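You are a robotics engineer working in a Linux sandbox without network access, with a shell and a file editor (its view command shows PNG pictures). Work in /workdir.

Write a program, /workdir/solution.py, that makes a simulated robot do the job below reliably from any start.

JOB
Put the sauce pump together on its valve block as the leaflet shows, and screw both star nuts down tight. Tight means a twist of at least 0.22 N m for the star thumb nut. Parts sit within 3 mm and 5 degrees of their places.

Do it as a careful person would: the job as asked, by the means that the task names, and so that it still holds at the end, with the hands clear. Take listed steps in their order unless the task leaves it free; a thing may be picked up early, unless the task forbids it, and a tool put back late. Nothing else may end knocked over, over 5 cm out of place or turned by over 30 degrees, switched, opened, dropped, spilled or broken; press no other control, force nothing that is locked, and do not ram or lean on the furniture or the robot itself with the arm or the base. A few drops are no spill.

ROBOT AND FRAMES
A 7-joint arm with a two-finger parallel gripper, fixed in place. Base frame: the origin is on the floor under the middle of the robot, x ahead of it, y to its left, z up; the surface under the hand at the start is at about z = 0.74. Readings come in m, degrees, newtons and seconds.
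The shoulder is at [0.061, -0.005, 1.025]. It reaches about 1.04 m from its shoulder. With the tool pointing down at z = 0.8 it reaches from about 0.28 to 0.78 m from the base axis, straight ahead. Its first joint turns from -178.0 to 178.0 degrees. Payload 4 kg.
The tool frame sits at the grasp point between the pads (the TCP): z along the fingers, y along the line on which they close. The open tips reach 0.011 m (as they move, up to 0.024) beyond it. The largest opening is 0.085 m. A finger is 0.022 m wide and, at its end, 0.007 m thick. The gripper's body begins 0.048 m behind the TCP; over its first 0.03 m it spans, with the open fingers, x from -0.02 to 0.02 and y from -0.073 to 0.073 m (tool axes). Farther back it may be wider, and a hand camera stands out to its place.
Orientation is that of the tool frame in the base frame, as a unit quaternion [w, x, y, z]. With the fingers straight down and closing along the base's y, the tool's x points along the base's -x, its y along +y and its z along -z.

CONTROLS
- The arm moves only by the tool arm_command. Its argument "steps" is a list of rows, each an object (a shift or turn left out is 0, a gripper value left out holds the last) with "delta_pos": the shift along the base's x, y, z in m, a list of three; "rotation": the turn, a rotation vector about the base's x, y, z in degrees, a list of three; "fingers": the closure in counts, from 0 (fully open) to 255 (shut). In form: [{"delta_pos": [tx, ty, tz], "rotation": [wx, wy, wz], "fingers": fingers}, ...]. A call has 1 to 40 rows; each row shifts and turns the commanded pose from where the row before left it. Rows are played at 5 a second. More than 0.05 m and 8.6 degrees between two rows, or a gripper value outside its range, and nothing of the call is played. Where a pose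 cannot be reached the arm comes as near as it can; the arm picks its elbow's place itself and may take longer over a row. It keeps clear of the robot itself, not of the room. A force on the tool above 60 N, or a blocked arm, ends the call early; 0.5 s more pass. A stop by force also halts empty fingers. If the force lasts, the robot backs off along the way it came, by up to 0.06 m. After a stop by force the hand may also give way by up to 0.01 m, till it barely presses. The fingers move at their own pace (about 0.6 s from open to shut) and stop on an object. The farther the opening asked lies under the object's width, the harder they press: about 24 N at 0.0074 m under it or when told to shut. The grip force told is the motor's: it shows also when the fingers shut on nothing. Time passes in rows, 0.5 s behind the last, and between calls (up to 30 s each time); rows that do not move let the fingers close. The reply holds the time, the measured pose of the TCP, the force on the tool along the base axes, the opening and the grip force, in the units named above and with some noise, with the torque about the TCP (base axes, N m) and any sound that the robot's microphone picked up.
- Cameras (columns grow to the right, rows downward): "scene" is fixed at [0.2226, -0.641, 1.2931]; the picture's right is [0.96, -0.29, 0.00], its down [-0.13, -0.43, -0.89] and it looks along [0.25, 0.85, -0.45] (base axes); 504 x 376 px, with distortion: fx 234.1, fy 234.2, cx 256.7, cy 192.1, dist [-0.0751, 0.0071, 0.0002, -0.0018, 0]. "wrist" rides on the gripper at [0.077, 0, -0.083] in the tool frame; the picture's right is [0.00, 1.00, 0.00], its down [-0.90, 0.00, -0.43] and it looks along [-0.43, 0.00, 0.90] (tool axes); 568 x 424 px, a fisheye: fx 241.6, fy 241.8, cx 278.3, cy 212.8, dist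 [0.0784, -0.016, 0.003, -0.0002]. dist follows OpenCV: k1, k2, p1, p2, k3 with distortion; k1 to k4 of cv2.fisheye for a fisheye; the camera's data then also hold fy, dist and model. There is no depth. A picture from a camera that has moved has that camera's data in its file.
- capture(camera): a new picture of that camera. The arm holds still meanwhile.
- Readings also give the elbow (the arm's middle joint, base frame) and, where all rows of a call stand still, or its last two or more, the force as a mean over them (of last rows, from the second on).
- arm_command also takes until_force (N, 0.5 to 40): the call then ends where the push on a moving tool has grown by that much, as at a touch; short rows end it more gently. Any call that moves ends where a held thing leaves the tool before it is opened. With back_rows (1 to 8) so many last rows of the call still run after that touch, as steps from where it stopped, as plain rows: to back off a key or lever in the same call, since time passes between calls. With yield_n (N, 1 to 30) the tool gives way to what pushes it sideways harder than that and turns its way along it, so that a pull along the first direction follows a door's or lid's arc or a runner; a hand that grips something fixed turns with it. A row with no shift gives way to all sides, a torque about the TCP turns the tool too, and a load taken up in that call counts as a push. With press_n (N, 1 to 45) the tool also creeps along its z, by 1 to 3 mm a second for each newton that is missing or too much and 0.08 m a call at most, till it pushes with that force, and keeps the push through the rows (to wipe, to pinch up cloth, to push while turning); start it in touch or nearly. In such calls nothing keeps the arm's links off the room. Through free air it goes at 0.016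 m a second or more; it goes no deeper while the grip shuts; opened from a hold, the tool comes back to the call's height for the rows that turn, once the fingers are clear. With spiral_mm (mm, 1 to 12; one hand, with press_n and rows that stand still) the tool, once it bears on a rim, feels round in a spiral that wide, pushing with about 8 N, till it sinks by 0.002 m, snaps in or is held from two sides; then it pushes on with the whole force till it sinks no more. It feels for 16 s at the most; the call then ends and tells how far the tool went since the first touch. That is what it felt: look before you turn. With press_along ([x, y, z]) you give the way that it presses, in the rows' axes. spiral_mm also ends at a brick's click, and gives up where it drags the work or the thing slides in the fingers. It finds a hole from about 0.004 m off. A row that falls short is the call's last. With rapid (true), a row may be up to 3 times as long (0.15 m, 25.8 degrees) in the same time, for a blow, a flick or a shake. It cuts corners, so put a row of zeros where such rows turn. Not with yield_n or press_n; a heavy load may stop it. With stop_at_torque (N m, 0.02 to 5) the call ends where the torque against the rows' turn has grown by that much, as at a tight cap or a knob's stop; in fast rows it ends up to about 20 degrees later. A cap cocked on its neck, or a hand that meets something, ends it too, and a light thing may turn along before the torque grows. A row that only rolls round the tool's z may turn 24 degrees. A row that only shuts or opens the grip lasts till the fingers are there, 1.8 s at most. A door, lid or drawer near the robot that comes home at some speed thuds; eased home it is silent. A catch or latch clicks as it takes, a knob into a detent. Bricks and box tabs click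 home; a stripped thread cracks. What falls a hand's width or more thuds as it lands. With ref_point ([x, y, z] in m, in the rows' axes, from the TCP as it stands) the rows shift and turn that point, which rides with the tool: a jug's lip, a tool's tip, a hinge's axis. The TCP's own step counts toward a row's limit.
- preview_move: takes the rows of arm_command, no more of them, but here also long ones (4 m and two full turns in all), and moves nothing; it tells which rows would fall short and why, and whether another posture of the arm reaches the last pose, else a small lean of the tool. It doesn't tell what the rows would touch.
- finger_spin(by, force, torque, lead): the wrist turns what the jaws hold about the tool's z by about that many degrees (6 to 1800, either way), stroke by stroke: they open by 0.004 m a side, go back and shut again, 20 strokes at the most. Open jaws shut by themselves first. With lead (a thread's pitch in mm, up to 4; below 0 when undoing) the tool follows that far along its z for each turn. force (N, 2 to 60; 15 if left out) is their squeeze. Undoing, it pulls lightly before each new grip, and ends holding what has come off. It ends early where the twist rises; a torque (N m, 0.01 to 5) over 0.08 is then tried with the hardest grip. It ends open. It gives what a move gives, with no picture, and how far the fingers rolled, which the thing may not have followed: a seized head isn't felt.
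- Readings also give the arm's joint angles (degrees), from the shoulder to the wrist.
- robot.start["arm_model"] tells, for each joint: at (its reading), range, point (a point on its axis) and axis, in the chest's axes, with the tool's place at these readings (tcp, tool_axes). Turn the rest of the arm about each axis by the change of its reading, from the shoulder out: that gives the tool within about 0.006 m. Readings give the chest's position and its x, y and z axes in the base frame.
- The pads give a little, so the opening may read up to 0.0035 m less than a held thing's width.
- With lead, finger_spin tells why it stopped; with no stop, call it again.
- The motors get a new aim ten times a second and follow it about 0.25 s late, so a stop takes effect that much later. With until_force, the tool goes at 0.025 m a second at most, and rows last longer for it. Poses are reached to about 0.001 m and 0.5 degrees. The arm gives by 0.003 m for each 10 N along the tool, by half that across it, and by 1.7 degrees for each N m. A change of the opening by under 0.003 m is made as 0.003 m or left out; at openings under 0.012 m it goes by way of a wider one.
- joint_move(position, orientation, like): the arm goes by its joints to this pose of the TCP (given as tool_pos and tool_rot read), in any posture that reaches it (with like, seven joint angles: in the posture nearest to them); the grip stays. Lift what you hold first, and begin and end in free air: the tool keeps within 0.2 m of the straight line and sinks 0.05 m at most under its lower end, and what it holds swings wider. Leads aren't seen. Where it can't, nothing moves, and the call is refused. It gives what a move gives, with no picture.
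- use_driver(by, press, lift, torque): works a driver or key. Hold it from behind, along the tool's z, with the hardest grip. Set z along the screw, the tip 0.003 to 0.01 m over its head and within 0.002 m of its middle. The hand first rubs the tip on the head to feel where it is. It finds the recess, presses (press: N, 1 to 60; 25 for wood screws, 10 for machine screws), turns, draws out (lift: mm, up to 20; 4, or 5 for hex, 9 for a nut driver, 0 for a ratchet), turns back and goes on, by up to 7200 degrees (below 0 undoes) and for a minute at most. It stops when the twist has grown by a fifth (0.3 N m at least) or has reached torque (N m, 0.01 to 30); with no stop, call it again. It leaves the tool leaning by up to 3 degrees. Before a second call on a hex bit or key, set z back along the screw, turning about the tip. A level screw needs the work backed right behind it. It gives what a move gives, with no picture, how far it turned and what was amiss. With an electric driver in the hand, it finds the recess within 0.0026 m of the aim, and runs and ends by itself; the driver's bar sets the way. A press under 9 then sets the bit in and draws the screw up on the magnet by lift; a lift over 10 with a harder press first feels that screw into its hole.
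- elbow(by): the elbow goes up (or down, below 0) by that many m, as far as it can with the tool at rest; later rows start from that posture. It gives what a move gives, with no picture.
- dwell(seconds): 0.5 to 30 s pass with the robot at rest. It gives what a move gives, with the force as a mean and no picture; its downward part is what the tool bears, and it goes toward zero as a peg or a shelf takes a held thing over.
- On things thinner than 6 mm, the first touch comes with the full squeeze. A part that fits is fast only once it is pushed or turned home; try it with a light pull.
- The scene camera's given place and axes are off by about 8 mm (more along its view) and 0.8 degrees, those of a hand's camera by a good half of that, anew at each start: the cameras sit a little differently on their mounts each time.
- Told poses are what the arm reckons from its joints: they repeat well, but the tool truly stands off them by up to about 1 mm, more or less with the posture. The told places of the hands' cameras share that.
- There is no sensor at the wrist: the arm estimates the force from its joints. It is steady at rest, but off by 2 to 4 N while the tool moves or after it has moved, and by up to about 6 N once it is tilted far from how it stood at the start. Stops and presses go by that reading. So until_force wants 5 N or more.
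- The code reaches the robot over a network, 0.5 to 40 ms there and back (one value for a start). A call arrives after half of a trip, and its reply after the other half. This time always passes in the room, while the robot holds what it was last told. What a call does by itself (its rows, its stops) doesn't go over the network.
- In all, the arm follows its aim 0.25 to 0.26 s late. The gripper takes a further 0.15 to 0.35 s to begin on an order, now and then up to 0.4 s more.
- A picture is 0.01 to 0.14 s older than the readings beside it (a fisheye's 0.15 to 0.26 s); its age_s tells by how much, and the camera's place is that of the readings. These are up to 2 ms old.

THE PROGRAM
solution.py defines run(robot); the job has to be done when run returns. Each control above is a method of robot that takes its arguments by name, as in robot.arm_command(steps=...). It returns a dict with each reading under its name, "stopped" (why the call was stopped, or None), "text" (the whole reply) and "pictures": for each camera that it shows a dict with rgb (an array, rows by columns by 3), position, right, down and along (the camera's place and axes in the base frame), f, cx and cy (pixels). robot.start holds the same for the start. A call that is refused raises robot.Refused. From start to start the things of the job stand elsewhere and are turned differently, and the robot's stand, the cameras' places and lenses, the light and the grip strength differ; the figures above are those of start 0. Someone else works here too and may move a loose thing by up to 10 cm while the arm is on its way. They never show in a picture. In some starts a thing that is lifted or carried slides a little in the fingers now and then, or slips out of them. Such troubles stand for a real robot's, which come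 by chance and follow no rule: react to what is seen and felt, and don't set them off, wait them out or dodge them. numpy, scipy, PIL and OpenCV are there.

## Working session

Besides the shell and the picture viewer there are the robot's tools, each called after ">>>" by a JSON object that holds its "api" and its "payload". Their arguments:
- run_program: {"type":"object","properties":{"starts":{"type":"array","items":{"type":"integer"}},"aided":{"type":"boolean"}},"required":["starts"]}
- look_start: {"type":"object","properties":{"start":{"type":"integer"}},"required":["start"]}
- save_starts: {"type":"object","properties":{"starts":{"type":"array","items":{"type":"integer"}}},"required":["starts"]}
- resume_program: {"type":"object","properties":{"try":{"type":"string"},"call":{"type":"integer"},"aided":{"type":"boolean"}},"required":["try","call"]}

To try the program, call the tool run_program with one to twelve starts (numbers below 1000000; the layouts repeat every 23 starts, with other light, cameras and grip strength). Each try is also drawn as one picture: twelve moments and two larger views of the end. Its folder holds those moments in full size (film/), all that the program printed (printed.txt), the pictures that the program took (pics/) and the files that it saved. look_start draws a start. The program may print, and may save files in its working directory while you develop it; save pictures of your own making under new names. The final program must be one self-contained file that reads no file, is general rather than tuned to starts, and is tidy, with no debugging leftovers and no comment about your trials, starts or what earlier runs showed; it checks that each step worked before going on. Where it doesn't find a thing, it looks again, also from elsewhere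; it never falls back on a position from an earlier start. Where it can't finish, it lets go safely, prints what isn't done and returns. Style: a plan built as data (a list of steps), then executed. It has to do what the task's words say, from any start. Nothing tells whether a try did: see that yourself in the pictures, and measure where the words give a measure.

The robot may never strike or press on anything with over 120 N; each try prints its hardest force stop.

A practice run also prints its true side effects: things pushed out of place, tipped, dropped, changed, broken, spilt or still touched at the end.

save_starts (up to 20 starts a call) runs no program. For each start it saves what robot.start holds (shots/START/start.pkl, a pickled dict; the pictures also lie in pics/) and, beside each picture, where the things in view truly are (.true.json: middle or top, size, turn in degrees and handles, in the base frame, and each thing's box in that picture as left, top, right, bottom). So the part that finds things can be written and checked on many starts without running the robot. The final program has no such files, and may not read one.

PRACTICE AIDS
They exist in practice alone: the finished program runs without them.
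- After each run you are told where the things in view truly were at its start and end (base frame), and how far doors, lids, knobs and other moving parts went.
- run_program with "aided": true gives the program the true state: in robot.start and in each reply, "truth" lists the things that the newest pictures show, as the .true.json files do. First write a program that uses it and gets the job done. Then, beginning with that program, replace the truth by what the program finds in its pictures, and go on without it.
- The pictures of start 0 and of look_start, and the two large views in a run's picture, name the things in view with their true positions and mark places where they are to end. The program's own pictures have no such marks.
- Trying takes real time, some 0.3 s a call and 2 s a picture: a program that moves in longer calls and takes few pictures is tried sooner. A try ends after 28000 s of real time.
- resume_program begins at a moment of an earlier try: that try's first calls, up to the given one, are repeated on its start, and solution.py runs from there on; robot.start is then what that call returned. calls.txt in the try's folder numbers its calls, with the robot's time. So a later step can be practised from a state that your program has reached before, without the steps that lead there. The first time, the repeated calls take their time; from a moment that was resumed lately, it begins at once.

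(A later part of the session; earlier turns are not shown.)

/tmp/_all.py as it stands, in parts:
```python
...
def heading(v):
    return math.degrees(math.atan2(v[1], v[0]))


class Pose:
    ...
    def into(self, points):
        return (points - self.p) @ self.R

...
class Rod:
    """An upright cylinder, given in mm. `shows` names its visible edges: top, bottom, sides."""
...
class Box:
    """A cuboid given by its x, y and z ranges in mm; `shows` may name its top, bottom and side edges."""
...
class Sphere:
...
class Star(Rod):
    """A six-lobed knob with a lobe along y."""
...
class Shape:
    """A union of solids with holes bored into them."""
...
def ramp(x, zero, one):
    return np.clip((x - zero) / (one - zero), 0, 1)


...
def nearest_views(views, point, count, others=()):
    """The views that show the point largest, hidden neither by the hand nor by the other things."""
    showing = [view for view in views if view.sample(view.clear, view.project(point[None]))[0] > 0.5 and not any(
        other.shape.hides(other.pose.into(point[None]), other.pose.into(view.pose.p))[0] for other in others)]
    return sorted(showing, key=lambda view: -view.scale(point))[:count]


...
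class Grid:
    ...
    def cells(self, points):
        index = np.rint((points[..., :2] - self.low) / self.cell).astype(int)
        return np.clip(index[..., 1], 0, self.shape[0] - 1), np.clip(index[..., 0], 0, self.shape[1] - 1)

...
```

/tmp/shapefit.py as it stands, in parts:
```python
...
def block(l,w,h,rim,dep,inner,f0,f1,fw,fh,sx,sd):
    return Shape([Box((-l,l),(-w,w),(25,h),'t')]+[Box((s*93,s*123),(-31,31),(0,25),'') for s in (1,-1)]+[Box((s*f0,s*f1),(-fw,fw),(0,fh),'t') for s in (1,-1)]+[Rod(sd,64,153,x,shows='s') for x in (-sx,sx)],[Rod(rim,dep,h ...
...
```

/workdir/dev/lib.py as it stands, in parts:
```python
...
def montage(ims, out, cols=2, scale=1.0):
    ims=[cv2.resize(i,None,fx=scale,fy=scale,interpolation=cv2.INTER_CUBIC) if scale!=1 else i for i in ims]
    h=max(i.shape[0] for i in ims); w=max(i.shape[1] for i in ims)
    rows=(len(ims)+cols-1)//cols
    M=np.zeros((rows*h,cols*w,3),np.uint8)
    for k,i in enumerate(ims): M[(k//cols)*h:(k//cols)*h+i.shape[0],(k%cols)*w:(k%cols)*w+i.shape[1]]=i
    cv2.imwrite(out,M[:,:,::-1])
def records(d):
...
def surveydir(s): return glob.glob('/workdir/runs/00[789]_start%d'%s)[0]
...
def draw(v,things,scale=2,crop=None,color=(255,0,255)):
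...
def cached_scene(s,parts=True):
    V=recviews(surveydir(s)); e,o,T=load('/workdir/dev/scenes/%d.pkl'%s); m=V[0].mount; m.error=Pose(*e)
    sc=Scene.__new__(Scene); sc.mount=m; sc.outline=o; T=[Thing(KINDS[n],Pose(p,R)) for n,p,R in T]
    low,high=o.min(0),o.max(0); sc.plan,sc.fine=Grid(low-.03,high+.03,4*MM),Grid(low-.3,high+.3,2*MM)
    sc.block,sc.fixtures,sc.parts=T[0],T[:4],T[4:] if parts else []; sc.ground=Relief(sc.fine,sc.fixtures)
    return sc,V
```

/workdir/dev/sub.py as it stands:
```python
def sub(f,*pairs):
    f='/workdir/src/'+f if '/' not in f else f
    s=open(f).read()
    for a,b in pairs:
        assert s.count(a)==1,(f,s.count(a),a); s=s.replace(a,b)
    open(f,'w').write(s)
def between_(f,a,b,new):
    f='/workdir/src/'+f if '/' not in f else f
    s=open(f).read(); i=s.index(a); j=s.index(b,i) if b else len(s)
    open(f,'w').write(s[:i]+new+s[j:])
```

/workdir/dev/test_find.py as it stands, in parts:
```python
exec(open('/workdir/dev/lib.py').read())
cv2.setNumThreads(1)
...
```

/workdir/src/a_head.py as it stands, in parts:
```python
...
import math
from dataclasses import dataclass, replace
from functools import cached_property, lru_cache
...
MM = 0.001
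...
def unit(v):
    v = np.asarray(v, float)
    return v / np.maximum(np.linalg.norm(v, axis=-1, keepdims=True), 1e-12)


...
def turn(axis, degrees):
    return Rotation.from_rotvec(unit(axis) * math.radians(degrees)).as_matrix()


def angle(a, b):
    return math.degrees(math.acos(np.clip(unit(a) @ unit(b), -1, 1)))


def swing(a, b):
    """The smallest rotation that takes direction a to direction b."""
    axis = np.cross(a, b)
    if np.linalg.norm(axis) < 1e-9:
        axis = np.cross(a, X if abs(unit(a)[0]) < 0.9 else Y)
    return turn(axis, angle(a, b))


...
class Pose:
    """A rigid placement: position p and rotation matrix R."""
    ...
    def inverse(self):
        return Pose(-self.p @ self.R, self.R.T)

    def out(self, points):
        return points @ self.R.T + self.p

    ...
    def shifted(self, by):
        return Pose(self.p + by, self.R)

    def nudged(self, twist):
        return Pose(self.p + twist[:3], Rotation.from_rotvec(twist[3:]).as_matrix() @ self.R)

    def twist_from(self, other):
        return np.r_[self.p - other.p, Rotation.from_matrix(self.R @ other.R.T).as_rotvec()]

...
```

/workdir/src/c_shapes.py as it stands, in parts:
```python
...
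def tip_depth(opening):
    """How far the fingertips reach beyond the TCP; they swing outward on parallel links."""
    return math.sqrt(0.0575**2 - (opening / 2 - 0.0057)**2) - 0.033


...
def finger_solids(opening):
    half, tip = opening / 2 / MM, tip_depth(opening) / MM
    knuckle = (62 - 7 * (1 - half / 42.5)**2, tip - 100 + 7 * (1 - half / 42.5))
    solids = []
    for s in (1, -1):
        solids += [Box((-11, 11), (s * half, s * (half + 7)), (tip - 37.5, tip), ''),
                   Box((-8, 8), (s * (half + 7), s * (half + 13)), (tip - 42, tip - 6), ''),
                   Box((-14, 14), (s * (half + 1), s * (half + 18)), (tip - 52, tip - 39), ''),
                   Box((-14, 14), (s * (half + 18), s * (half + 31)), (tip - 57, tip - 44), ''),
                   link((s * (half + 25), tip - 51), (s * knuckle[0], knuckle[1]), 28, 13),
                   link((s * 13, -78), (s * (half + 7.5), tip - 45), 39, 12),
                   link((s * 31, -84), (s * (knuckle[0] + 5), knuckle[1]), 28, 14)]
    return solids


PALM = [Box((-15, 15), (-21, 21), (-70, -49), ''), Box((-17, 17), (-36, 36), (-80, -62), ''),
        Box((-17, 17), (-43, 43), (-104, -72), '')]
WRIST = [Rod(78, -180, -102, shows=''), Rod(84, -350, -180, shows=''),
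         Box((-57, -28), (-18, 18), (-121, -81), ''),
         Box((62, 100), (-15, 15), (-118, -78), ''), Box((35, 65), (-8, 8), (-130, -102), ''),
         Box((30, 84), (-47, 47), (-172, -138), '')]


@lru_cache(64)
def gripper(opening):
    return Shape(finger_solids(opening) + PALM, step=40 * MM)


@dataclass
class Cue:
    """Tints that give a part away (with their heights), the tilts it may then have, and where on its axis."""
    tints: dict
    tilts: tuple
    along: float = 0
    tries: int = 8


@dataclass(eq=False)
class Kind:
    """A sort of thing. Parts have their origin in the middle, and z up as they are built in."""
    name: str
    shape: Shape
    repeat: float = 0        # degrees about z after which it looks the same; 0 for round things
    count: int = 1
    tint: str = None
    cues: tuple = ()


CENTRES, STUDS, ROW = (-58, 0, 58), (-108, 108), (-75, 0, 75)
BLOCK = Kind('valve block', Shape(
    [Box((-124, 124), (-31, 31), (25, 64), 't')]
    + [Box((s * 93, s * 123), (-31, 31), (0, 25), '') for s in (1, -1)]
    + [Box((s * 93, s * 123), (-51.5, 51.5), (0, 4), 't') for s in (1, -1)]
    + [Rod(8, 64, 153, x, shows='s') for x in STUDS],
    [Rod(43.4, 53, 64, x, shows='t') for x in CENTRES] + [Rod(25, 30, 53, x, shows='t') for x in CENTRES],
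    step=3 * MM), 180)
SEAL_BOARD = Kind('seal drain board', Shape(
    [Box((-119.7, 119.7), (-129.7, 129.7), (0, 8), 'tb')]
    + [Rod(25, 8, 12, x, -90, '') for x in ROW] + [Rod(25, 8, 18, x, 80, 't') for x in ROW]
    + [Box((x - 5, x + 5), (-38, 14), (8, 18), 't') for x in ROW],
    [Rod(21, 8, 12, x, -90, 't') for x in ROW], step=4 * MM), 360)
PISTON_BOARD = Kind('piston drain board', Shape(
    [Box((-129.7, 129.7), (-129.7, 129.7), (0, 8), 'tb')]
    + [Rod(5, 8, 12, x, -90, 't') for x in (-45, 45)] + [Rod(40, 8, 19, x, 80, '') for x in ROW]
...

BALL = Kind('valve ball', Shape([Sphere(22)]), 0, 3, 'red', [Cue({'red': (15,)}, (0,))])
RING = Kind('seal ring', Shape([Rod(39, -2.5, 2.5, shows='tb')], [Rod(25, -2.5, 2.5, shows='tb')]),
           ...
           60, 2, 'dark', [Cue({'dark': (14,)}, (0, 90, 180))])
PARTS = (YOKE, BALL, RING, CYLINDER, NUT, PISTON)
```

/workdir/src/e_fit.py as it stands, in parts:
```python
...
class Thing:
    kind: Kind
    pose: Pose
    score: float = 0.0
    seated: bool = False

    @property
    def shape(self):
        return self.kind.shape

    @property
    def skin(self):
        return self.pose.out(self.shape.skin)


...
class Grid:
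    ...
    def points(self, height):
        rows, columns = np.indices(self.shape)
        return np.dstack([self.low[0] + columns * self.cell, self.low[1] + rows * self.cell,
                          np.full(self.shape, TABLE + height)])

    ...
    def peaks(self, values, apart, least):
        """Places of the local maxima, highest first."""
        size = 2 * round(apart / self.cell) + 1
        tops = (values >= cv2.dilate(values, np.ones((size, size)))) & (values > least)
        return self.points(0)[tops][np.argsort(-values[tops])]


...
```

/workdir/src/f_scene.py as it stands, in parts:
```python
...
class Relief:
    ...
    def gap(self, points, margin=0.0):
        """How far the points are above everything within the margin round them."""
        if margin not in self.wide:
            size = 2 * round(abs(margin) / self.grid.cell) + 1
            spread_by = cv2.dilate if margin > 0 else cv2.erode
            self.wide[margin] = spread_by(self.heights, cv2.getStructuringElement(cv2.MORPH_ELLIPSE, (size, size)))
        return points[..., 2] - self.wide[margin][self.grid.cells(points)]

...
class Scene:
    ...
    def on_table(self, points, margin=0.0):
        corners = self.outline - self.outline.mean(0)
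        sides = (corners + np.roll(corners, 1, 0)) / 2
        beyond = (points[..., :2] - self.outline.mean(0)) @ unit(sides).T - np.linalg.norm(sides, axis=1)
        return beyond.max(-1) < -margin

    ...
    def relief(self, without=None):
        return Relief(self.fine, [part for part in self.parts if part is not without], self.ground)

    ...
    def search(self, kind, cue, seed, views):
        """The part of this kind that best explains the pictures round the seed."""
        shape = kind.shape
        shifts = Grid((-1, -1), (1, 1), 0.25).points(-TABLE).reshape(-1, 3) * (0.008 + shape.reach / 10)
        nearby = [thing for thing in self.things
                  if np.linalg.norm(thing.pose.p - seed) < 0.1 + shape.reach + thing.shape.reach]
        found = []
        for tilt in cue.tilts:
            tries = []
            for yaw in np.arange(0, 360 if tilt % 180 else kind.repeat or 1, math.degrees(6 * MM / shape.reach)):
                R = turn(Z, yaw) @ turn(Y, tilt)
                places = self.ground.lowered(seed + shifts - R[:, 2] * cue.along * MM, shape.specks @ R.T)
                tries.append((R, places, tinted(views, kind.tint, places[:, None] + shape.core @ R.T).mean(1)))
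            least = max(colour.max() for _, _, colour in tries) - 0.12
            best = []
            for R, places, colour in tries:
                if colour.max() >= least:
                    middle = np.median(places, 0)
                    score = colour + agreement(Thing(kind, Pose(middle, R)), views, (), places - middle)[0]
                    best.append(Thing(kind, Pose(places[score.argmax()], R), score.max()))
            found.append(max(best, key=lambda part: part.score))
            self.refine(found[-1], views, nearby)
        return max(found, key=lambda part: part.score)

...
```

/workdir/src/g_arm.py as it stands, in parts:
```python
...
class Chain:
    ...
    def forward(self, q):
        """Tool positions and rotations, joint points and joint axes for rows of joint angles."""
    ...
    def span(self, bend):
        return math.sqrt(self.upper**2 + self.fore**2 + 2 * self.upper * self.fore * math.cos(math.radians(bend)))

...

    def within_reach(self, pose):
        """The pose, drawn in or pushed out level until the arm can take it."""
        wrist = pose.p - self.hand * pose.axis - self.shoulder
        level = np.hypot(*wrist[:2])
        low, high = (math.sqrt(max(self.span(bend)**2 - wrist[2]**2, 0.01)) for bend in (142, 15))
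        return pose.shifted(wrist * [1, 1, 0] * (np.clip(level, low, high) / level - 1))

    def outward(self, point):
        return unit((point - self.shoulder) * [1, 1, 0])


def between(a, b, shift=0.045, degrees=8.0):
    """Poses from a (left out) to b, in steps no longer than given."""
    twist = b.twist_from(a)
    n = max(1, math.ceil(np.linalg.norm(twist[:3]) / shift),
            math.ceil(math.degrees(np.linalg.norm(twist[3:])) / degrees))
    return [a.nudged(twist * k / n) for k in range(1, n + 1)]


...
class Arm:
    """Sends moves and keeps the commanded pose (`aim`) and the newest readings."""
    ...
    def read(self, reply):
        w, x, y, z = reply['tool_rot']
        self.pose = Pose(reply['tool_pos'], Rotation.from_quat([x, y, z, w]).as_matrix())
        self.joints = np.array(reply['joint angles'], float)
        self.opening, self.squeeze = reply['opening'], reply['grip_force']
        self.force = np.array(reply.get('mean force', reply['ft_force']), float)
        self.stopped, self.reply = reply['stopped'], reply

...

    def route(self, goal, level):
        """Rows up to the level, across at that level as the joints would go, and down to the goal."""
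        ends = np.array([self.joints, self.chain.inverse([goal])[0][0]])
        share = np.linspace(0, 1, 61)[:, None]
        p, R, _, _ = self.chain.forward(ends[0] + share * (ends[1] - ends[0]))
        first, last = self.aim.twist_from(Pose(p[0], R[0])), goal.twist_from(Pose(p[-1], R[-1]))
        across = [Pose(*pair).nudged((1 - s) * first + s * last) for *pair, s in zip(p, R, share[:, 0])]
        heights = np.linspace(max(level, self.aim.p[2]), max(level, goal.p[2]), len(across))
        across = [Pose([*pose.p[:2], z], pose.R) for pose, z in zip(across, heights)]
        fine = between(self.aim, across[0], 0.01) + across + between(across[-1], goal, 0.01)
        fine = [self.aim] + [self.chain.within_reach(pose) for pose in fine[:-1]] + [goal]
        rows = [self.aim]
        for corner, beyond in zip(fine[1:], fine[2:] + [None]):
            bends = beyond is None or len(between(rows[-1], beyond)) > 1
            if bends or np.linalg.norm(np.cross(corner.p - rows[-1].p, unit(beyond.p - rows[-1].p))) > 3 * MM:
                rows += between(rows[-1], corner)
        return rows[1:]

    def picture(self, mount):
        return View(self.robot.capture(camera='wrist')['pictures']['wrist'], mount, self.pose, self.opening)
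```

View /workdir/view/a.png

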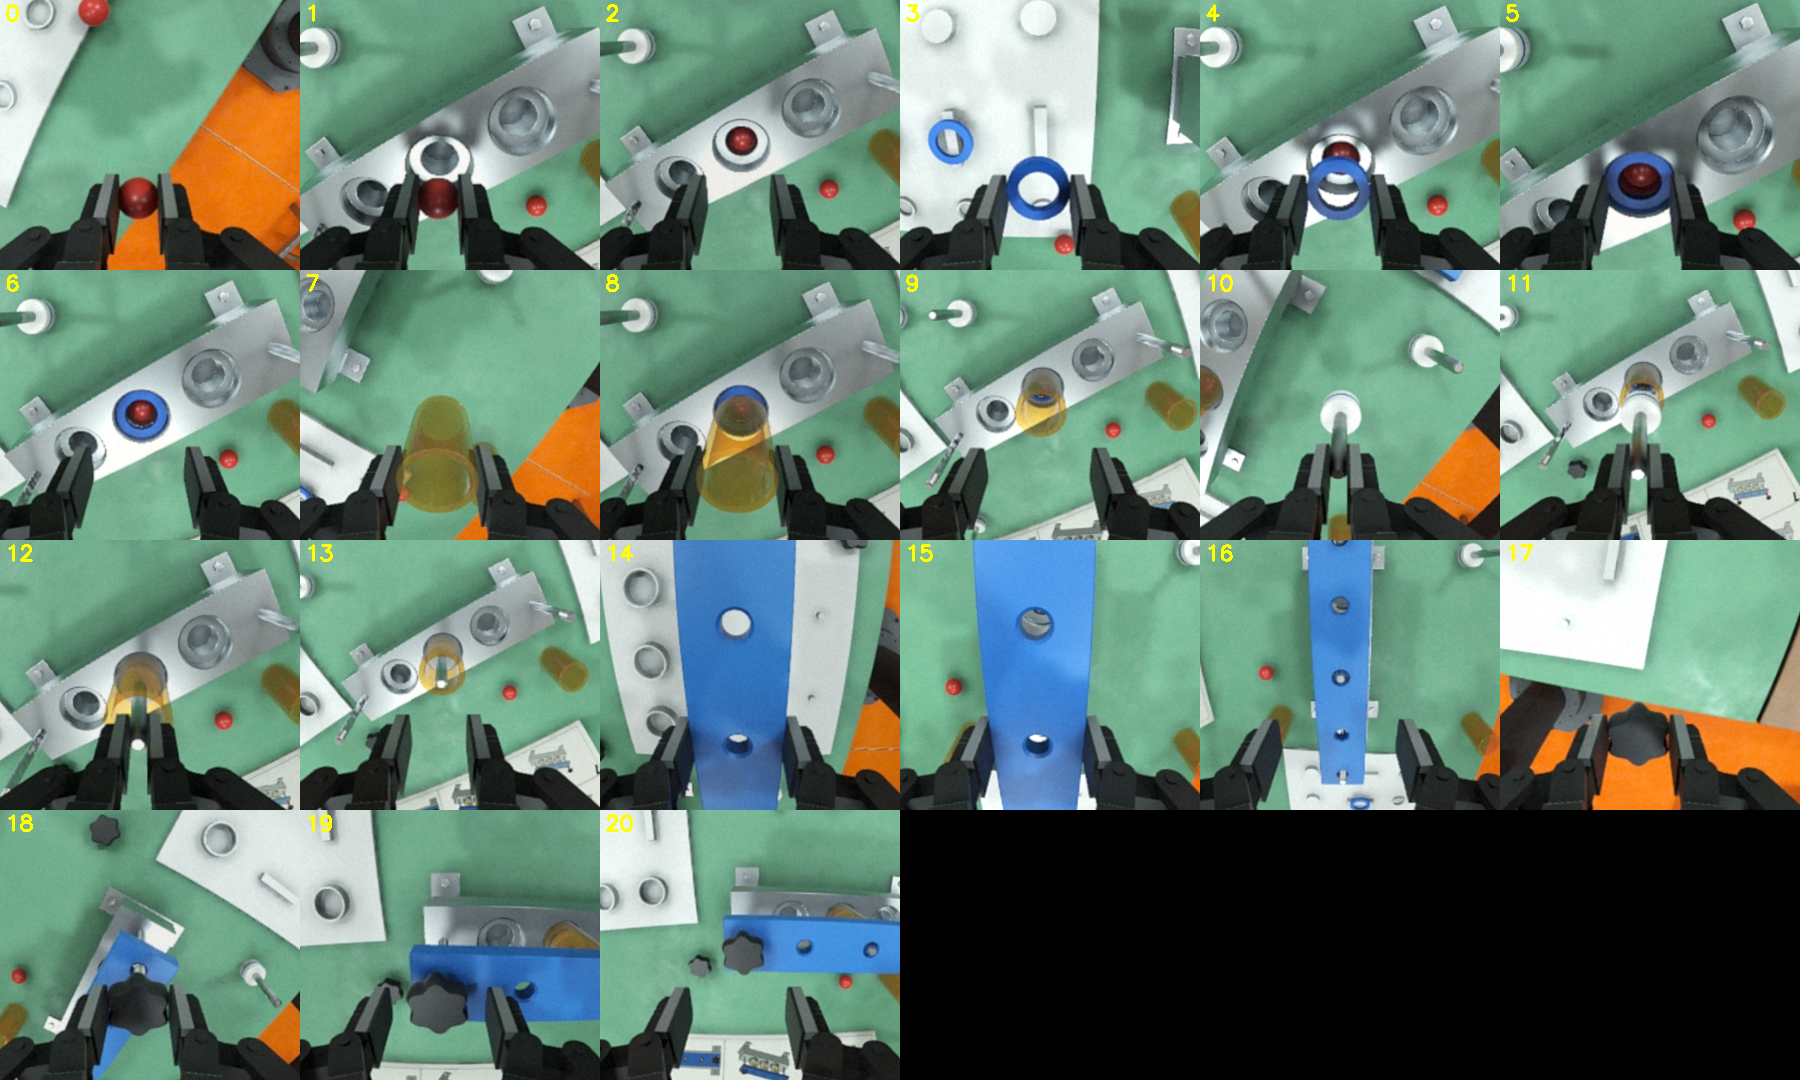

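```bash
cd /workdir
python3 - <<'E'
exec(open('/workdir/dev/sub.py').read())
between_('c_shapes.py','@lru_cache(64)\ndef gripper','CENTRES, STUDS','''@lru_cache(64)
def gripper(opening):
    return Shape(finger_solids(opening) + PALM, step=40 * MM)


@lru_cache(64)
def hand_points(opening):
    """Points on the fingertips, and points on the rest of the hand."""
    solids = finger_solids(opening)
    tips = np.vstack([solid.skin(6 * MM) for solid in solids[:4]])
    return tips, np.vstack([solid.skin(14 * MM) for solid in solids[4:] + PALM] + [WRIST_SKIN])


@dataclass
class Cue:
    """Tints that give a part away (with their heights), the tilts it may then have, and where on its axis."""
    tints: dict
    tilts: tuple
    along: float = 0
    tries: int = 8


@dataclass
class Grip:
    """A way to take a part, in mm and in the part's axes."""
    width: float
    point: tuple             # where the pads meet it
    depth: float             # how far the fingertips pass that point
    cost: float = 0
    aside: float = 0         # how far the point lies towards the lower corner of a leaning pad
    spins: range = range(0, 360, 15)
    rolls: tuple = (0,)


@dataclass(eq=False)
class Kind:
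    """A sort of thing. Parts have their origin in the middle, and z up as they are built in."""
    name: str
    shape: Shape
    repeat: float = 0        # degrees about z after which it looks the same; 0 for round things
    count: int = 1
    tint: str = None
    cues: tuple = ()
    grips: tuple = ()
    seat: float = 0          # mm over the table of its middle, when it is in place
    lead_in: float = 0       # mm above its place at which it first meets its mates
    drop: float = 0          # mm above its place from which it may be let go
    lean: float = 0          # degrees by which the tool may lean while it is put in
    squeeze: float = 8       # mm under its width to which the fingers are sent
    reversible: bool = False


''')
between_('c_shapes.py','BALL = Kind','PARTS = (','''ORIGIN = (0, 0, 0)
BALL = Kind(
    'valve ball', Shape([Sphere(22)]), count=3, tint='red', cues=[Cue({'red': (15,)}, (0,))],
    grips=[Grip(22, ORIGIN, 8), Grip(22, ORIGIN, 5.5, 1.5), Grip(22, ORIGIN, 7, 1, 5), Grip(22, ORIGIN, 4.5, 3, 5)],
    seat=41, lead_in=34, drop=36, lean=5)
RING = Kind(
    'seal ring', Shape([Rod(39, -2.5, 2.5, shows='tb')], [Rod(25, -2.5, 2.5, shows='tb')]),
    count=3, tint='blue', cues=[Cue({'blue': (4, 20)}, (0,))],
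    grips=[Grip(34, ORIGIN, 1.5), Grip(34, ORIGIN, 0.5, 3, 7), Grip(34, ORIGIN, -0.3, 6, 7)],
    seat=55.5, lead_in=11, drop=13, lean=10, squeeze=0, reversible=True)
CYLINDER = Kind(
    'pump cylinder', Shape([Rod(40, -35, 35)], [Rod(31, -35, 35, shows='t')], step=3 * MM),
    count=3, tint='amber', cues=[Cue({'amber': (25,)}, (0, 13, 90))],
    grips=[Grip(40, (0, 0, 18), 12), Grip(40, ORIGIN, 12, 1), Grip(40, (0, 0, 26), 8, 1.5),
           Grip(40, (0, 0, -18), 12, 2)],
    seat=93, lead_in=6, lean=35, reversible=True)
PISTON = Kind(
    'piston', Shape([Rod(30.5, -44.5, -24.5), Rod(30.6, -35.5, -33, shows='tb'),
                     Rod(10, -24.5, 42.5, shows='s'), Rod(8, 42.5, 44.5, shows='t')]),
    count=3, tint='pale', cues=[Cue({'upright': (45, 60, 75), 'pale': (18,)}, (0,), tries=40),
                                Cue({'bluish': (25,), 'pale': (18,)}, (99, 92, 85), -34)],
    grips=[Grip(10, (0, 0, 36), 8), Grip(10, (0, 0, 39), 8, 0.5), Grip(10, (0, 0, 41), 8, 1),
           Grip(30.5, (0, 0, -29), 7, 1), Grip(10, (0, 0, -5), 5, 2, 5), Grip(10, (0, 0, 10), 3, 4, 5)],
    seat=102.5, lead_in=70, lean=26)
YOKE = Kind(
    'yoke bar', Shape([Box((-124, 124), (-23, 23), (-7, 7))], [Rod(12, -7, 7, x, shows='t') for x in CENTRES]
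                      + [Rod(9, -7, 7, x, shows='t') for x in STUDS], step=3 * MM),
    repeat=180, tint='blue', cues=[Cue({'blue': (20,)}, (0, 5, 11))],
    grips=[Grip(46, (x, 0, 0), depth, abs(x) / 8 + (9 - depth) / 3, 0, range(0, 360, 180), (0, -4, 4, -8, 8))
           for x in (0, -15, 15, -30, 30) for depth in (9, 5.5, 2.5)],
    seat=135, lead_in=25, lean=18, reversible=True)
NUT = Kind(
    'star thumb nut', Shape([Star(33.5, 27, -2.5, 10), Rod(20.5, -10, -2.5, shows='bs')]),
    repeat=60, count=2, tint='dark', cues=[Cue({'dark': (14,)}, (0, 90, 180))],
    grips=[Grip(width, (0, 0, 3.75), depth, cost + (8 - depth) / 2, 0, range(first, 360, 60))
           for width, first, cost in ((29, 30, 0), (33.5, 0, 3)) for depth in (8, 5)],
    seat=152, lead_in=11, lean=4)
''')
sub('c_shapes.py',("""    solids = []
    for s in (1, -1):
        solids += [Box((-11, 11), (s * half, s * (half + 7)), (tip - 37.5, tip), ''),
                   Box((-8, 8), (s * (half + 7), s * (half + 13)), (tip - 42, tip - 6), ''),
                   Box((-14, 14), (s * (half + 1)""","""    solids = [Box((-x, x), (s * (half + inner), s * (half + outer)), (tip - back, tip - front), '')
              for s in (1, -1) for x, inner, outer, back, front in ((11, 0, 7, 37.5, 0), (8, 7, 13, 42, 6))]
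    for s in (1, -1):
        solids += [Box((-14, 14), (s * (half + 1)"""),
("""         Box((30, 84), (-47, 47), (-172, -138), '')]
""","""         Box((30, 84), (-47, 47), (-172, -138), '')]
WRIST_SKIN = np.vstack([solid.skin(16 * MM) for solid in WRIST])
"""))
sub('a_head.py',("from dataclasses import dataclass, replace","from dataclasses import dataclass"))
sub('e_fit.py',("    seated: bool = False\n","    views: tuple = ()\n    seated: bool = False\n"))
between_('g_arm.py','    def within_reach','    def outward','''    def within_reach(self, pose):
        """The pose, leaning towards the shoulder as far as the arm needs to take it."""
        for _ in range(70):
            if np.linalg.norm(pose.p - self.hand * pose.axis - self.shoulder) < self.span(22):
                break
            pose = Pose(pose.p, turn(np.cross(pose.axis, pose.p - self.shoulder), 1) @ pose.R)
        return pose

''')
between_('g_arm.py','    def route','    def picture','''    def route(self, goal, headroom):
        """Rows up, across as the joints would go, and down to the goal; headroom tells how far a pose could sink."""
        ends = np.array([self.joints, self.chain.inverse([goal])[0][0]])
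        share = np.linspace(0, 1, 61)[:, None]
        p, R, _, _ = self.chain.forward(ends[0] + share * (ends[1] - ends[0]))
        first, last = self.aim.twist_from(Pose(p[0], R[0])), goal.twist_from(Pose(p[-1], R[-1]))
        across = [Pose(*pair).nudged((1 - s) * first + s * last) for *pair, s in zip(p, R, share[:, 0])]
        level = max(pose.p[2] - headroom(pose) for pose in across[::2])
        heights = np.linspace(max(level, self.aim.p[2]), max(level, goal.p[2]), len(across))
        across = [Pose([*pose.p[:2], z], pose.R) for pose, z in zip(across, heights)]
        fine = between(self.aim, across[0], 0.01) + across + between(across[-1], goal, 0.01)
        fine = [self.aim] + [self.chain.within_reach(pose) for pose in fine[:-1]] + [goal]
        rows = [self.aim]
        for corner, beyond in zip(fine[1:], fine[2:] + [None]):
            bends = beyond is None or len(between(rows[-1], beyond)) > 1
            if bends or np.linalg.norm(np.cross(corner.p - rows[-1].p, unit(beyond.p - rows[-1].p))) > 3 * MM:
                rows += between(rows[-1], corner)
        return rows[1:]

''')
sub('f_scene.py',("""            self.wide[margin] = spread_by(self.heights, cv2.getStructuringElement(cv2.MORPH_ELLIPSE, (size, size)))
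""","""            form = cv2.MORPH_ELLIPSE if size < 20 else cv2.MORPH_RECT
            self.wide[margin] = spread_by(self.heights, cv2.getStructuringElement(form, (size, size)))
"""),("""            found.append(max(best, key=lambda part: part.score))
""","""            found.append(max(best, key=lambda part: part.score))
            found[-1].views = views
"""))
E
cat > src/h_grasp.py <<'E'
# ---------------------------------------------------------------- choosing grasps

FLIP = np.diag([1.0, -1.0, -1.0])


@dataclass
class Grasp:
    """A part as the hand takes it: the tool's pose, and the part's pose in the tool's frame."""
    part: Thing
    grip: Grip
    tool: Pose
    held: Pose
    cost: float
    opening: float = 0.0

    @property
    def kind(self):
        return self.part.kind

    @property
    def width(self):
        return self.grip.width * MM


@dataclass
class Placing:
    """Where a held part is to rest, and how far above that it has to be let go."""
    cost: float = math.inf
    goal: Pose = None
    drop: float = 0.0


def crowding(tool, opening, relief):
    """0 where the hand has ample room, more as it gets tight, and infinite where it would touch."""
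    tips, body = (tool.out(points) for points in hand_points(round(opening, 3)))
    for cost, margin in ((0, 6 * MM), (1.5, 4 * MM), (4, 2 * MM)):
        if relief.gap(tips, margin).min() > 0.8 * MM and relief.gap(body, 2 * margin).min() > 2 * margin:
            return cost
    return math.inf


def candidates(part):
    """Every grasp of the part that comes from above, whether there is room for it or not."""
    kind, axis = part.kind, Z if part.kind is BALL else part.pose.axis
    frame = part.pose.R
    if not kind.repeat:
        level = unit(np.cross(Z, axis)) if abs(axis[2]) < 0.999 else unit(np.cross(axis, X))
        frame = np.stack([np.cross(level, axis), level, axis], 1)
    leans = [turn(Y, lean) for lean in range(-56, 57, 8)]
    for grip in kind.grips:
        point = part.pose.p + frame @ grip.point * MM
        for spin, roll in itertools.product(grip.spins, grip.rolls):
            closing, rolled = frame @ turn(Z, spin) @ Y, turn(X, roll)
            down = -axis * np.sign(axis[2]) if abs(axis[2]) > 0.85 else unit(closing * closing[2] - Z)
            for lean in leans if abs(closing[2]) < 0.65 else ():
                square = np.stack([np.cross(closing, down), closing, down], 1) @ lean
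                slant = angle(square @ rolled @ Z, -Z)
                if slant > 58 or (grip.aside and slant < 4):
                    continue
                offset = np.array([grip.aside * np.sign(square[2, 0]), 0, grip.depth]) * MM
                offset -= tip_depth(grip.width * MM) * Z
                held = Pose(point + square @ offset, square).inverse() @ Pose(part.pose.p, frame)
                if kind is BALL or (kind.reversible and held.axis[2] > 0):
                    held.R = FLIP if kind is BALL else held.R @ FLIP
                tool = Pose(point + square @ rolled @ offset, square @ rolled)
                yield Grasp(part, grip, tool, held, grip.cost + abs(roll) / 2 + (slant / 14)**1.5)


class Planner:
    """Weighs grasps and placings by the room round the hand and the ease of the arm's posture."""

    def __init__(self, arm, scene, part):
        self.arm, self.scene, self.part = arm, scene, part
        self.crowded, self.relief = scene.relief(), scene.relief(without=part)

    def strain(self, tools, rise):
        """How awkward each pose is for the arm, which has to rise straight up from it."""
        chain = self.arm.chain
        q, room = chain.inverse(tools)
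        room = np.minimum(room, chain.inverse([tool.shifted(rise * Z) for tool in tools])[1])
        joints = chain.forward(q)[2]
        forearm = joints[:, 3] + np.linspace(0, 1, 6)[:, None, None] * (joints[:, 5] - joints[:, 3])
        free = (room > 6) & (self.relief.gap(forearm, 0.05).min(0) > 0.05)
        return np.where(free, 4 * ramp(room, 30, 6)**2 + np.abs(q[:, 6] - self.arm.joints[6]) / 150, math.inf)

    def placing(self, grasp, goals, drop, rise, opening):
        """The best of the goals for a part held like this."""
        tools, best = [goal @ grasp.held.inverse() for goal in goals], Placing()
        tips = hand_points(round(grasp.width, 3))[0]
        costs = self.strain(tools, rise)
        for k in np.argsort(costs):
            if costs[k] >= best.cost:
                break
            above = max(1 * MM - self.relief.gap(tools[k].out(tips), 6 * MM).min(), 0)
            if above <= drop + 0.5 * MM:
                tool = tools[k].shifted(above * Z)
                cost = costs[k] + max(crowding(tool, gape, self.relief) for gape in (grasp.width, opening))
                if cost < best.cost:
                    best = Placing(cost, goals[k], above)
        return best

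    def seating(self, grasp, seat):
        kind = grasp.kind
        if angle(grasp.held.axis, -Z) > kind.lean:
            return Placing()
        goals = [seat @ Pose(R=turn(Z, spin)) for spin in range(0, 360, 180 if kind is YOKE else 15)]
        return self.placing(grasp, goals, kind.drop * MM, (kind.lead_in + 15) * MM, grasp.width + 12 * MM)

    @cached_property
    def spots(self):
        """Some bare places on the table within easy reach."""
        places = self.scene.plan.points(0)
        bare = self.scene.on_table(places, 0.03) & (self.relief.gap(places + MM * Z, 2 * MM) > 0)
        room = cv2.distanceTransform(np.uint8(bare), cv2.DIST_L2, 5) * self.scene.plan.cell
        away = np.abs(np.linalg.norm((places - self.arm.chain.shoulder)[..., :2], axis=2) - 0.5)
        merit = np.minimum(room, 0.08) + 0.1 * room - 0.2 * away - 0.03 * np.linalg.norm(places - self.part.pose.p, axis=2)
        return self.scene.plan.peaks(np.where(room > 0.035, merit, -1), 0.05, -0.5)[:5]

    def staging(self, grasp, upright):
        """The best way to set the part down on the table, upright or on its side."""
        back = -grasp.held.R[2]
        up = Z if upright else unit(back * [1, 1, 0])
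        if angle(up, back) > 58 or (not upright and grasp.kind not in (CYLINDER, PISTON, NUT)):
            return Placing()
        goals = []
        for yaw in range(0, 360, 30):
            R = turn(Z, yaw) @ swing(up, Z)
            specks = grasp.kind.shape.specks @ R.T
            rests = self.spots - Z * specks[:, 2].min()
            goals += [Pose(p, R) for p in rests if self.relief.gap(p + specks, 12 * MM).min() > -MM]
        return self.placing(grasp, goals, 1.5 * MM, 0.04, grasp.opening) if goals else Placing()

    def room_to_take(self, grasp):
        """How tight it is for the fingers to come down round the part and close; sets the opening for that."""
        best, swept = math.inf, crowding(grasp.tool, grasp.width, self.relief)
        for extra in (10, 18, 26, 36):
            opening = min(grasp.width + extra * MM, Arm.WIDEST)
            if swept < best:
                swept = max(swept, crowding(grasp.tool, opening, self.relief))
                cost = max(swept, crowding(grasp.tool, opening, self.crowded))
                if cost < best:
                    best, grasp.opening = cost, opening
        return best

    def grasp(self, seat):
        """The best grasp: one that takes the part to its seat, or else to a better place on the table."""
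        grasps, best, least = list(candidates(self.part)), None, math.inf
        costs = np.array([grasp.cost for grasp in grasps]) + self.strain([grasp.tool for grasp in grasps], 0.045)
        onward = {}
        for k in np.argsort(costs):
            grasp = grasps[k]
            if costs[k] >= least:
                break
            key = (id(grasp.grip), *np.round(grasp.held.p / MM), *np.round(grasp.held.axis * 50))
            if costs[k] + onward.get(key, 0) >= least:
                continue
            grasp.cost = costs[k] + self.room_to_take(grasp)
            if grasp.cost < least and key not in onward:
                onward[key] = self.seating(grasp, seat).cost
                for upright, extra in ((True, 12), (False, 30)):
                    if onward[key] > extra:
                        onward[key] = min(onward[key], extra + self.staging(grasp, upright).cost)
            grasp.cost += onward.get(key, 0)
            if grasp.cost < least:
                best, least = grasp, grasp.cost
        return best


E
cat > dev/test_plan.py <<'E'
exec(open('/workdir/dev/lib.py').read())
cv2.setNumThreads(1)
class R:
    def __init__(s,st): s.start=st
SEQ=[(k,x) for k in (BALL,RING,CYLINDER,PISTON) for x in CENTRES]+[(YOKE,0)]+[(NUT,x) for x in STUDS]
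for s in map(int,sys.argv[1:]):
    sc,V=cached_scene(s); arm=Arm(R(records(surveydir(s))[0][2])); out=''; t0=time.time()
    for kind,x in SEQ:
        seat=sc.block.pose@Pose([x*MM,0,kind.seat*MM])
        for it in range(4):
            loose=[p for p in sc.parts if p.kind is kind and not p.seated]
            G=[(Planner(arm,sc,p),p) for p in loose]; G=[(pl.grasp(seat),pl) for pl,p in G]
            ok=[g for g in G if g[0]]
            if not ok:
                p=loose[0]; out+='\n   NONE %s %s tilt %.0f'%(kind.name,p.pose.p.round(3),angle(p.pose.axis,Z)); p.pose=seat; p.seated=True; break
            g,pl=min(ok,key=lambda g:g[0].cost); p=g.part; pc=pl.seating(g,seat)
            r=np.hypot(*(p.pose.p-arm.chain.shoulder)[:2])
            d='%s r%.2f tilt%.0f cost %.1f slant %.0f grip %d open %.0f crowd %.1f'%(kind.name.split()[-1],r,angle(p.pose.axis,Z),g.cost,angle(g.tool.axis,-Z),kind.grips.index(g.grip),g.opening*1000,pl.room_to_take(g))
            if pc.goal is not None:
                if g.cost>6 or it: out+='\n   '+d+' seat %.1f'%pc.cost
                p.pose=pc.goal; p.seated=True; break
            pc=pl.staging(g,True); up=True
            if pc.goal is None: pc=pl.staging(g,False); up=False
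            out+='\n   '+d+' STAGE %s %.1f at %s'%(up,pc.cost,pc.goal.p.round(2)); p.pose=pc.goal
    print(s,s%23,'%.0fs'%(time.time()-t0),out,flush=True)
E
(OMP_NUM_THREADS=1 python3 dev/test_plan.py $(seq 23 34) > /tmp/a.txt 2>&1 &  OMP_NUM_THREADS=1 python3 dev/test_plan.py $(seq 35 45) > /tmp/b.txt 2>&1; wait); cat /tmp/a.txt /tmp/b.txt
```

```text
23 0 4s 
24 1 4s 
25 2 4s 
   nut r0.80 tilt0 cost 14.7 slant 24 grip 0 open 47 crowd 0.0 STAGE True 0.4 at [0.73 0.02 0.75]
   nut r0.67 tilt0 cost 0.2 slant 0 grip 0 open 47 crowd 0.0 seat 0.0
26 3 4s 
   nut r0.46 tilt0 cost 21.3 slant 32 grip 1 open 47 crowd 1.5 STAGE True 0.6 at [ 0.67 -0.14  0.75]
   nut r0.62 tilt0 cost 0.1 slant 0 grip 0 open 47 crowd 0.0 seat 0.0
27 4 7s 
   ring r0.78 tilt0 cost 17.3 slant 16 grip 1 open 60 crowd 0.0 STAGE True 0.2 at [0.42 0.57 0.74]
   ring r0.68 tilt0 cost 0.3 slant 0 grip 0 open 60 crowd 0.0 seat 0.2
   piston r0.37 tilt96 cost 32.5 slant 8 grip 3 open 48 crowd 0.0 STAGE False 0.1 at [0.42 0.55 0.76]
   piston r0.66 tilt90 cost 30.7 slant 0 grip 0 open 28 crowd 0.0 STAGE False 0.1 at [0.46 0.29 0.76]
   piston r0.50 tilt90 cost 17.7 slant 32 grip 3 open 48 crowd 0.0 STAGE True 0.1 at [ 0.43 -0.39  0.78]
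   piston r0.54 tilt0 cost 0.2 slant 0 grip 0 open 28 crowd 0.0 seat 0.1
   bar r0.57 tilt10 cost 8.1 slant 13 grip 5 open 64 crowd 1.5 seat 0.6
28 5 3s 
   bar r0.50 tilt11 cost 7.8 slant 14 grip 2 open 64 crowd 1.5 seat 0.3
29 6 5s 
   NONE valve ball [0.603 0.125 0.751] tilt 0
   piston r0.48 tilt99 cost 31.5 slant 0 grip 3 open 48 crowd 0.0 STAGE False 0.0 at [ 0.46 -0.38  0.76]
   piston r0.55 tilt90 cost 16.4 slant 32 grip 0 open 28 crowd 0.0 STAGE True 0.0 at [ 0.46 -0.38  0.78]
   piston r0.55 tilt0 cost 0.1 slant 0 grip 0 open 28 crowd 0.0 seat 0.1
30 7 5s 
   cylinder r0.58 tilt89 cost 10.3 slant 56 grip 1 open 76 crowd 0.0 seat 1.0
   cylinder r0.76 tilt89 cost 20.9 slant 40 grip 1 open 66 crowd 0.0 STAGE True 0.5 at [ 0.45 -0.3   0.78]
   cylinder r0.49 tilt0 cost 0.0 slant 0 grip 0 open 58 crowd 0.0 seat 0.0
   nut r0.44 tilt0 cost 18.3 slant 32 grip 0 open 47 crowd 0.0 STAGE True 0.1 at [-0.13 -0.66  0.75]
   nut r0.69 tilt0 cost 0.3 slant 0 grip 0 open 47 crowd 0.0 seat 0.0
31 8 3s 
   NONE valve ball [0.587 0.181 0.751] tilt 0
32 9 4s 
   nut r0.83 tilt0 cost 15.3 slant 24 grip 0 open 47 crowd 0.0 STAGE True 0.0 at [0.05 0.57 0.75]
   nut r0.57 tilt0 cost 0.2 slant 0 grip 0 open 47 crowd 0.0 seat 0.0
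   nut r0.84 tilt0 cost 15.6 slant 24 grip 0 open 47 crowd 0.0 STAGE True 0.1 at [ 0.75 -0.13  0.75]
   nut r0.70 tilt0 cost 0.6 slant 0 grip 0 open 47 crowd 0.0 seat 0.0
33 10 3s 
   nut r0.73 tilt0 cost 13.3 slant 8 grip 0 open 47 crowd 0.0 STAGE True 0.1 at [0.53 0.11 0.75]
   nut r0.48 tilt0 cost 0.2 slant 0 grip 0 open 47 crowd 0.0 seat 0.1
34 11 6s 
   cylinder r0.73 tilt91 cost 32.9 slant 15 grip 2 open 66 crowd 0.0 STAGE False 0.0 at [0.46 0.22 0.76]
   cylinder r0.46 tilt90 cost 18.6 slant 32 grip 0 open 58 crowd 0.0 STAGE True 0.7 at [ 0.43 -0.38  0.78]
   cylinder r0.53 tilt0 cost 0.0 slant 0 grip 0 open 58 crowd 0.0 seat 0.0
   piston r0.67 tilt99 cost 31.6 slant 0 grip 3 open 48 crowd 0.0 STAGE False 0.0 at [0.46 0.22 0.76]
   piston r0.46 tilt90 cost 16.2 slant 32 grip 0 open 28 crowd 0.0 STAGE True 0.1 at [0.43 0.61 0.78]
   piston r0.71 tilt0 cost 0.5 slant 8 grip 0 open 28 crowd 0.0 seat 0.0
   nut r0.74 tilt0 cost 12.8 slant 8 grip 0 open 47 crowd 0.0 STAGE True 0.0 at [ 0.77 -0.11  0.75]
   nut r0.72 tilt0 cost 2.5 slant 0 grip 0 open 47 crowd 0.0 seat 0.0
   nut r0.64 tilt0 cost 14.7 slant 8 grip 0 open 47 crowd 1.5 STAGE True 0.0 at [ 0.77 -0.09  0.75]
   nut r0.71 tilt0 cost 2.0 slant 0 grip 0 open 47 crowd 0.0 seat 0.0
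35 12 4s 
   cylinder r0.78 tilt90 cost 21.3 slant 40 grip 1 open 66 crowd 0.0 STAGE True 0.7 at [0.35 0.46 0.78]
   cylinder r0.54 tilt0 cost 0.3 slant 0 grip 0 open 58 crowd 0.0 seat 0.2
   NONE piston [ 0.498 -0.034  0.757] tilt 90
36 13 5s 
   nut r0.49 tilt0 cost 18.4 slant 24 grip 0 open 39 crowd 4.0 STAGE True 0.0 at [0.34 0.31 0.75]
   nut r0.42 tilt0 cost 0.8 slant 0 grip 0 open 47 crowd 0.0 seat 0.0
   nut r0.48 tilt0 cost 18.8 slant 32 grip 0 open 47 crowd 0.0 STAGE True 0.0 at [0.46 0.22 0.75]
   nut r0.46 tilt0 cost 0.4 slant 0 grip 0 open 47 crowd 0.0 seat 0.1
37 14 4s 
   bar r0.74 tilt5 cost 6.3 slant 7 grip 1 open 64 crowd 0.0 seat 0.2
38 15 5s 
   piston r0.74 tilt92 cost 31.9 slant 16 grip 0 open 28 crowd 0.0 STAGE False 0.0 at [ 0.52 -0.18  0.76]
   piston r0.49 tilt90 cost 16.1 slant 32 grip 0 open 28 crowd 0.0 STAGE True 0.0 at [0.48 0.42 0.78]
   piston r0.59 tilt0 cost 0.0 slant 0 grip 0 open 28 crowd 0.0 seat 0.0
   nut r0.78 tilt0 cost 14.3 slant 16 grip 0 open 47 crowd 0.0 STAGE True 0.0 at [ 0.51 -0.17  0.75]
   nut r0.49 tilt0 cost 0.2 slant 0 grip 0 open 47 crowd 0.0 seat 0.0
39 16 4s 
   cylinder r0.80 tilt88 cost 17.5 slant 40 grip 0 open 66 crowd 0.0 STAGE True 0.3 at [0.38 0.34 0.78]
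   cylinder r0.47 tilt0 cost 0.0 slant 0 grip 0 open 58 crowd 0.0 seat 0.0
   nut r0.24 tilt0 cost 15.2 slant 16 grip 0 open 47 crowd 0.0 STAGE True 0.2 at [ 0.67 -0.11  0.75]
   nut r0.62 tilt0 cost 0.0 slant 0 grip 0 open 47 crowd 0.0 seat 0.0
40 17 5s 
   cylinder r0.51 tilt90 cost 16.5 slant 32 grip 0 open 66 crowd 0.0 STAGE True 0.1 at [ 0.44 -0.33  0.78]
   cylinder r0.50 tilt0 cost 0.3 slant 0 grip 0 open 58 crowd 0.0 seat 0.2
41 18 4s 
   nut r0.28 tilt0 cost 14.4 slant 16 grip 0 open 47 crowd 0.0 STAGE True 0.2 at [ 0.71 -0.12  0.75]
   nut r0.66 tilt0 cost 0.1 slant 0 grip 0 open 47 crowd 0.0 seat 0.0
42 19 4s 
   ring r0.76 tilt0 cost 16.7 slant 16 grip 1 open 60 crowd 0.0 STAGE True 0.3 at [ 0.65 -0.15  0.74]
   ring r0.61 tilt0 cost 0.6 slant 0 grip 0 open 60 crowd 0.0 seat 0.4
43 20 3s 
   ball r0.92 tilt0 cost 7.4 slant 40 grip 2 open 40 crowd 0.0 seat 0.0
   ball r0.93 tilt0 cost 8.5 slant 48 grip 2 open 40 crowd 0.0 seat 0.1
   nut r0.73 tilt0 cost 12.8 slant 8 grip 0 open 47 crowd 0.0 STAGE True 0.1 at [0.73 0.07 0.75]
   nut r0.67 tilt0 cost 0.1 slant 0 grip 0 open 47 crowd 0.0 seat 0.0
44 21 3s 
   nut r0.84 tilt0 cost 16.0 slant 32 grip 0 open 47 crowd 0.0 STAGE True 0.5 at [ 0.44 -0.52  0.75]
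   nut r0.64 tilt0 cost 0.2 slant 0 grip 0 open 47 crowd 0.0 seat 0.0
45 22 4s 
   ball r0.90 tilt0 cost 7.4 slant 40 grip 2 open 40 crowd 0.0 seat 0.4
   ring r0.81 tilt0 cost 17.7 slant 24 grip 1 open 60 crowd 0.0 STAGE True 0.4 at [ 0.72 -0.21  0.74]
   ring r0.70 tilt0 cost 0.6 slant 0 grip 0 open 60 crowd 0.0 seat 0.4
   cylinder r0.87 tilt0 cost 6.7 slant 32 grip 0 open 66 crowd 0.0 seat 1.8
   nut r0.50 tilt91 cost 22.8 slant 40 grip 3 open 52 crowd 0.0 STAGE True 0.0 at [ 0.5  -0.23  0.75]
   nut r0.50 tilt0 cost 0.2 slant 0 grip 0 open 47 crowd 0.0 seat 0.0
```

```bash
cd /workdir; python3 - <<'E'
exec(open('/workdir/dev/lib.py').read())
ims=[]
for s,pt in ((29,[0.603,0.125,0.751]),(31,[0.587,0.181,0.751]),(35,[0.498,-0.034,0.757])):
    sc,V=cached_scene(s); pt=np.array(pt)
    print(s,'in block frame',sc.block.pose.into(pt)*1000, 'block',sc.block.pose.p,heading(sc.block.pose.R[:,0]))
    v=nearest_views(V,pt,2,sc.fixtures)
    for w in v[:1]: ims.append(draw(w,[],4,(pt,(70,70))))
    r=sc.relief(); i,j=r.grid.cells(pt); h=r.heights[i-70:i+70,j-70:j+70]
    ims.append(cv2.resize(cv2.applyColorMap(np.uint8(np.clip((h[::-1]-.74)/.1,0,1)**.5*255),cv2.COLORMAP_JET)[:,:,::-1],None,fx=4,fy=4,interpolation=cv2.INTER_NEAREST))
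    for p in sc.parts:
        if np.linalg.norm(p.pose.p-pt)<0.15: print('   ',p.kind.name,(sc.block.pose.into(p.pose.p)*1000).round(),(sc.block.pose.R.T@p.pose.axis).round(2))
montage([ims[0],ims[2],ims[4],ims[1],ims[3],ims[5]],'view/a.png',3)
E
```

```text
29 in block frame [ 4.86   41.9391 10.9992] block [0.6449 0.1201 0.74  ] 90.00588996141822
    valve ball [ 34. 109.  11.] [-0.  0.  1.]
    valve ball [ 5. 42. 11.] [-0.  0.  1.]
    pump cylinder [ 24. -93.  35.] [-0.  0.  1.]
    piston [-113.  102.   11.] [ 0.95 -0.28 -0.15]
31 in block frame [ 12.0083 -42.106   10.9652] block [0.5449 0.169  0.74  ] 89.97782667149062
    valve ball [  78. -146.   11.] [-0.  0.  1.]
    valve ball [ 12. -42.  11.] [-0.  0.  1.]
    star thumb nut [ -37. -134.   10.] [-0.  0.  1.]
35 in block frame [-105.0959   45.8736   17.0174] block [0.5438 0.0711 0.74  ] 90.06108946339472
    yoke bar [ -9. 145.   7.] [-0.  0.  1.]
    piston [-105.   46.   17.] [ 0.99 -0.15  0.01]
```

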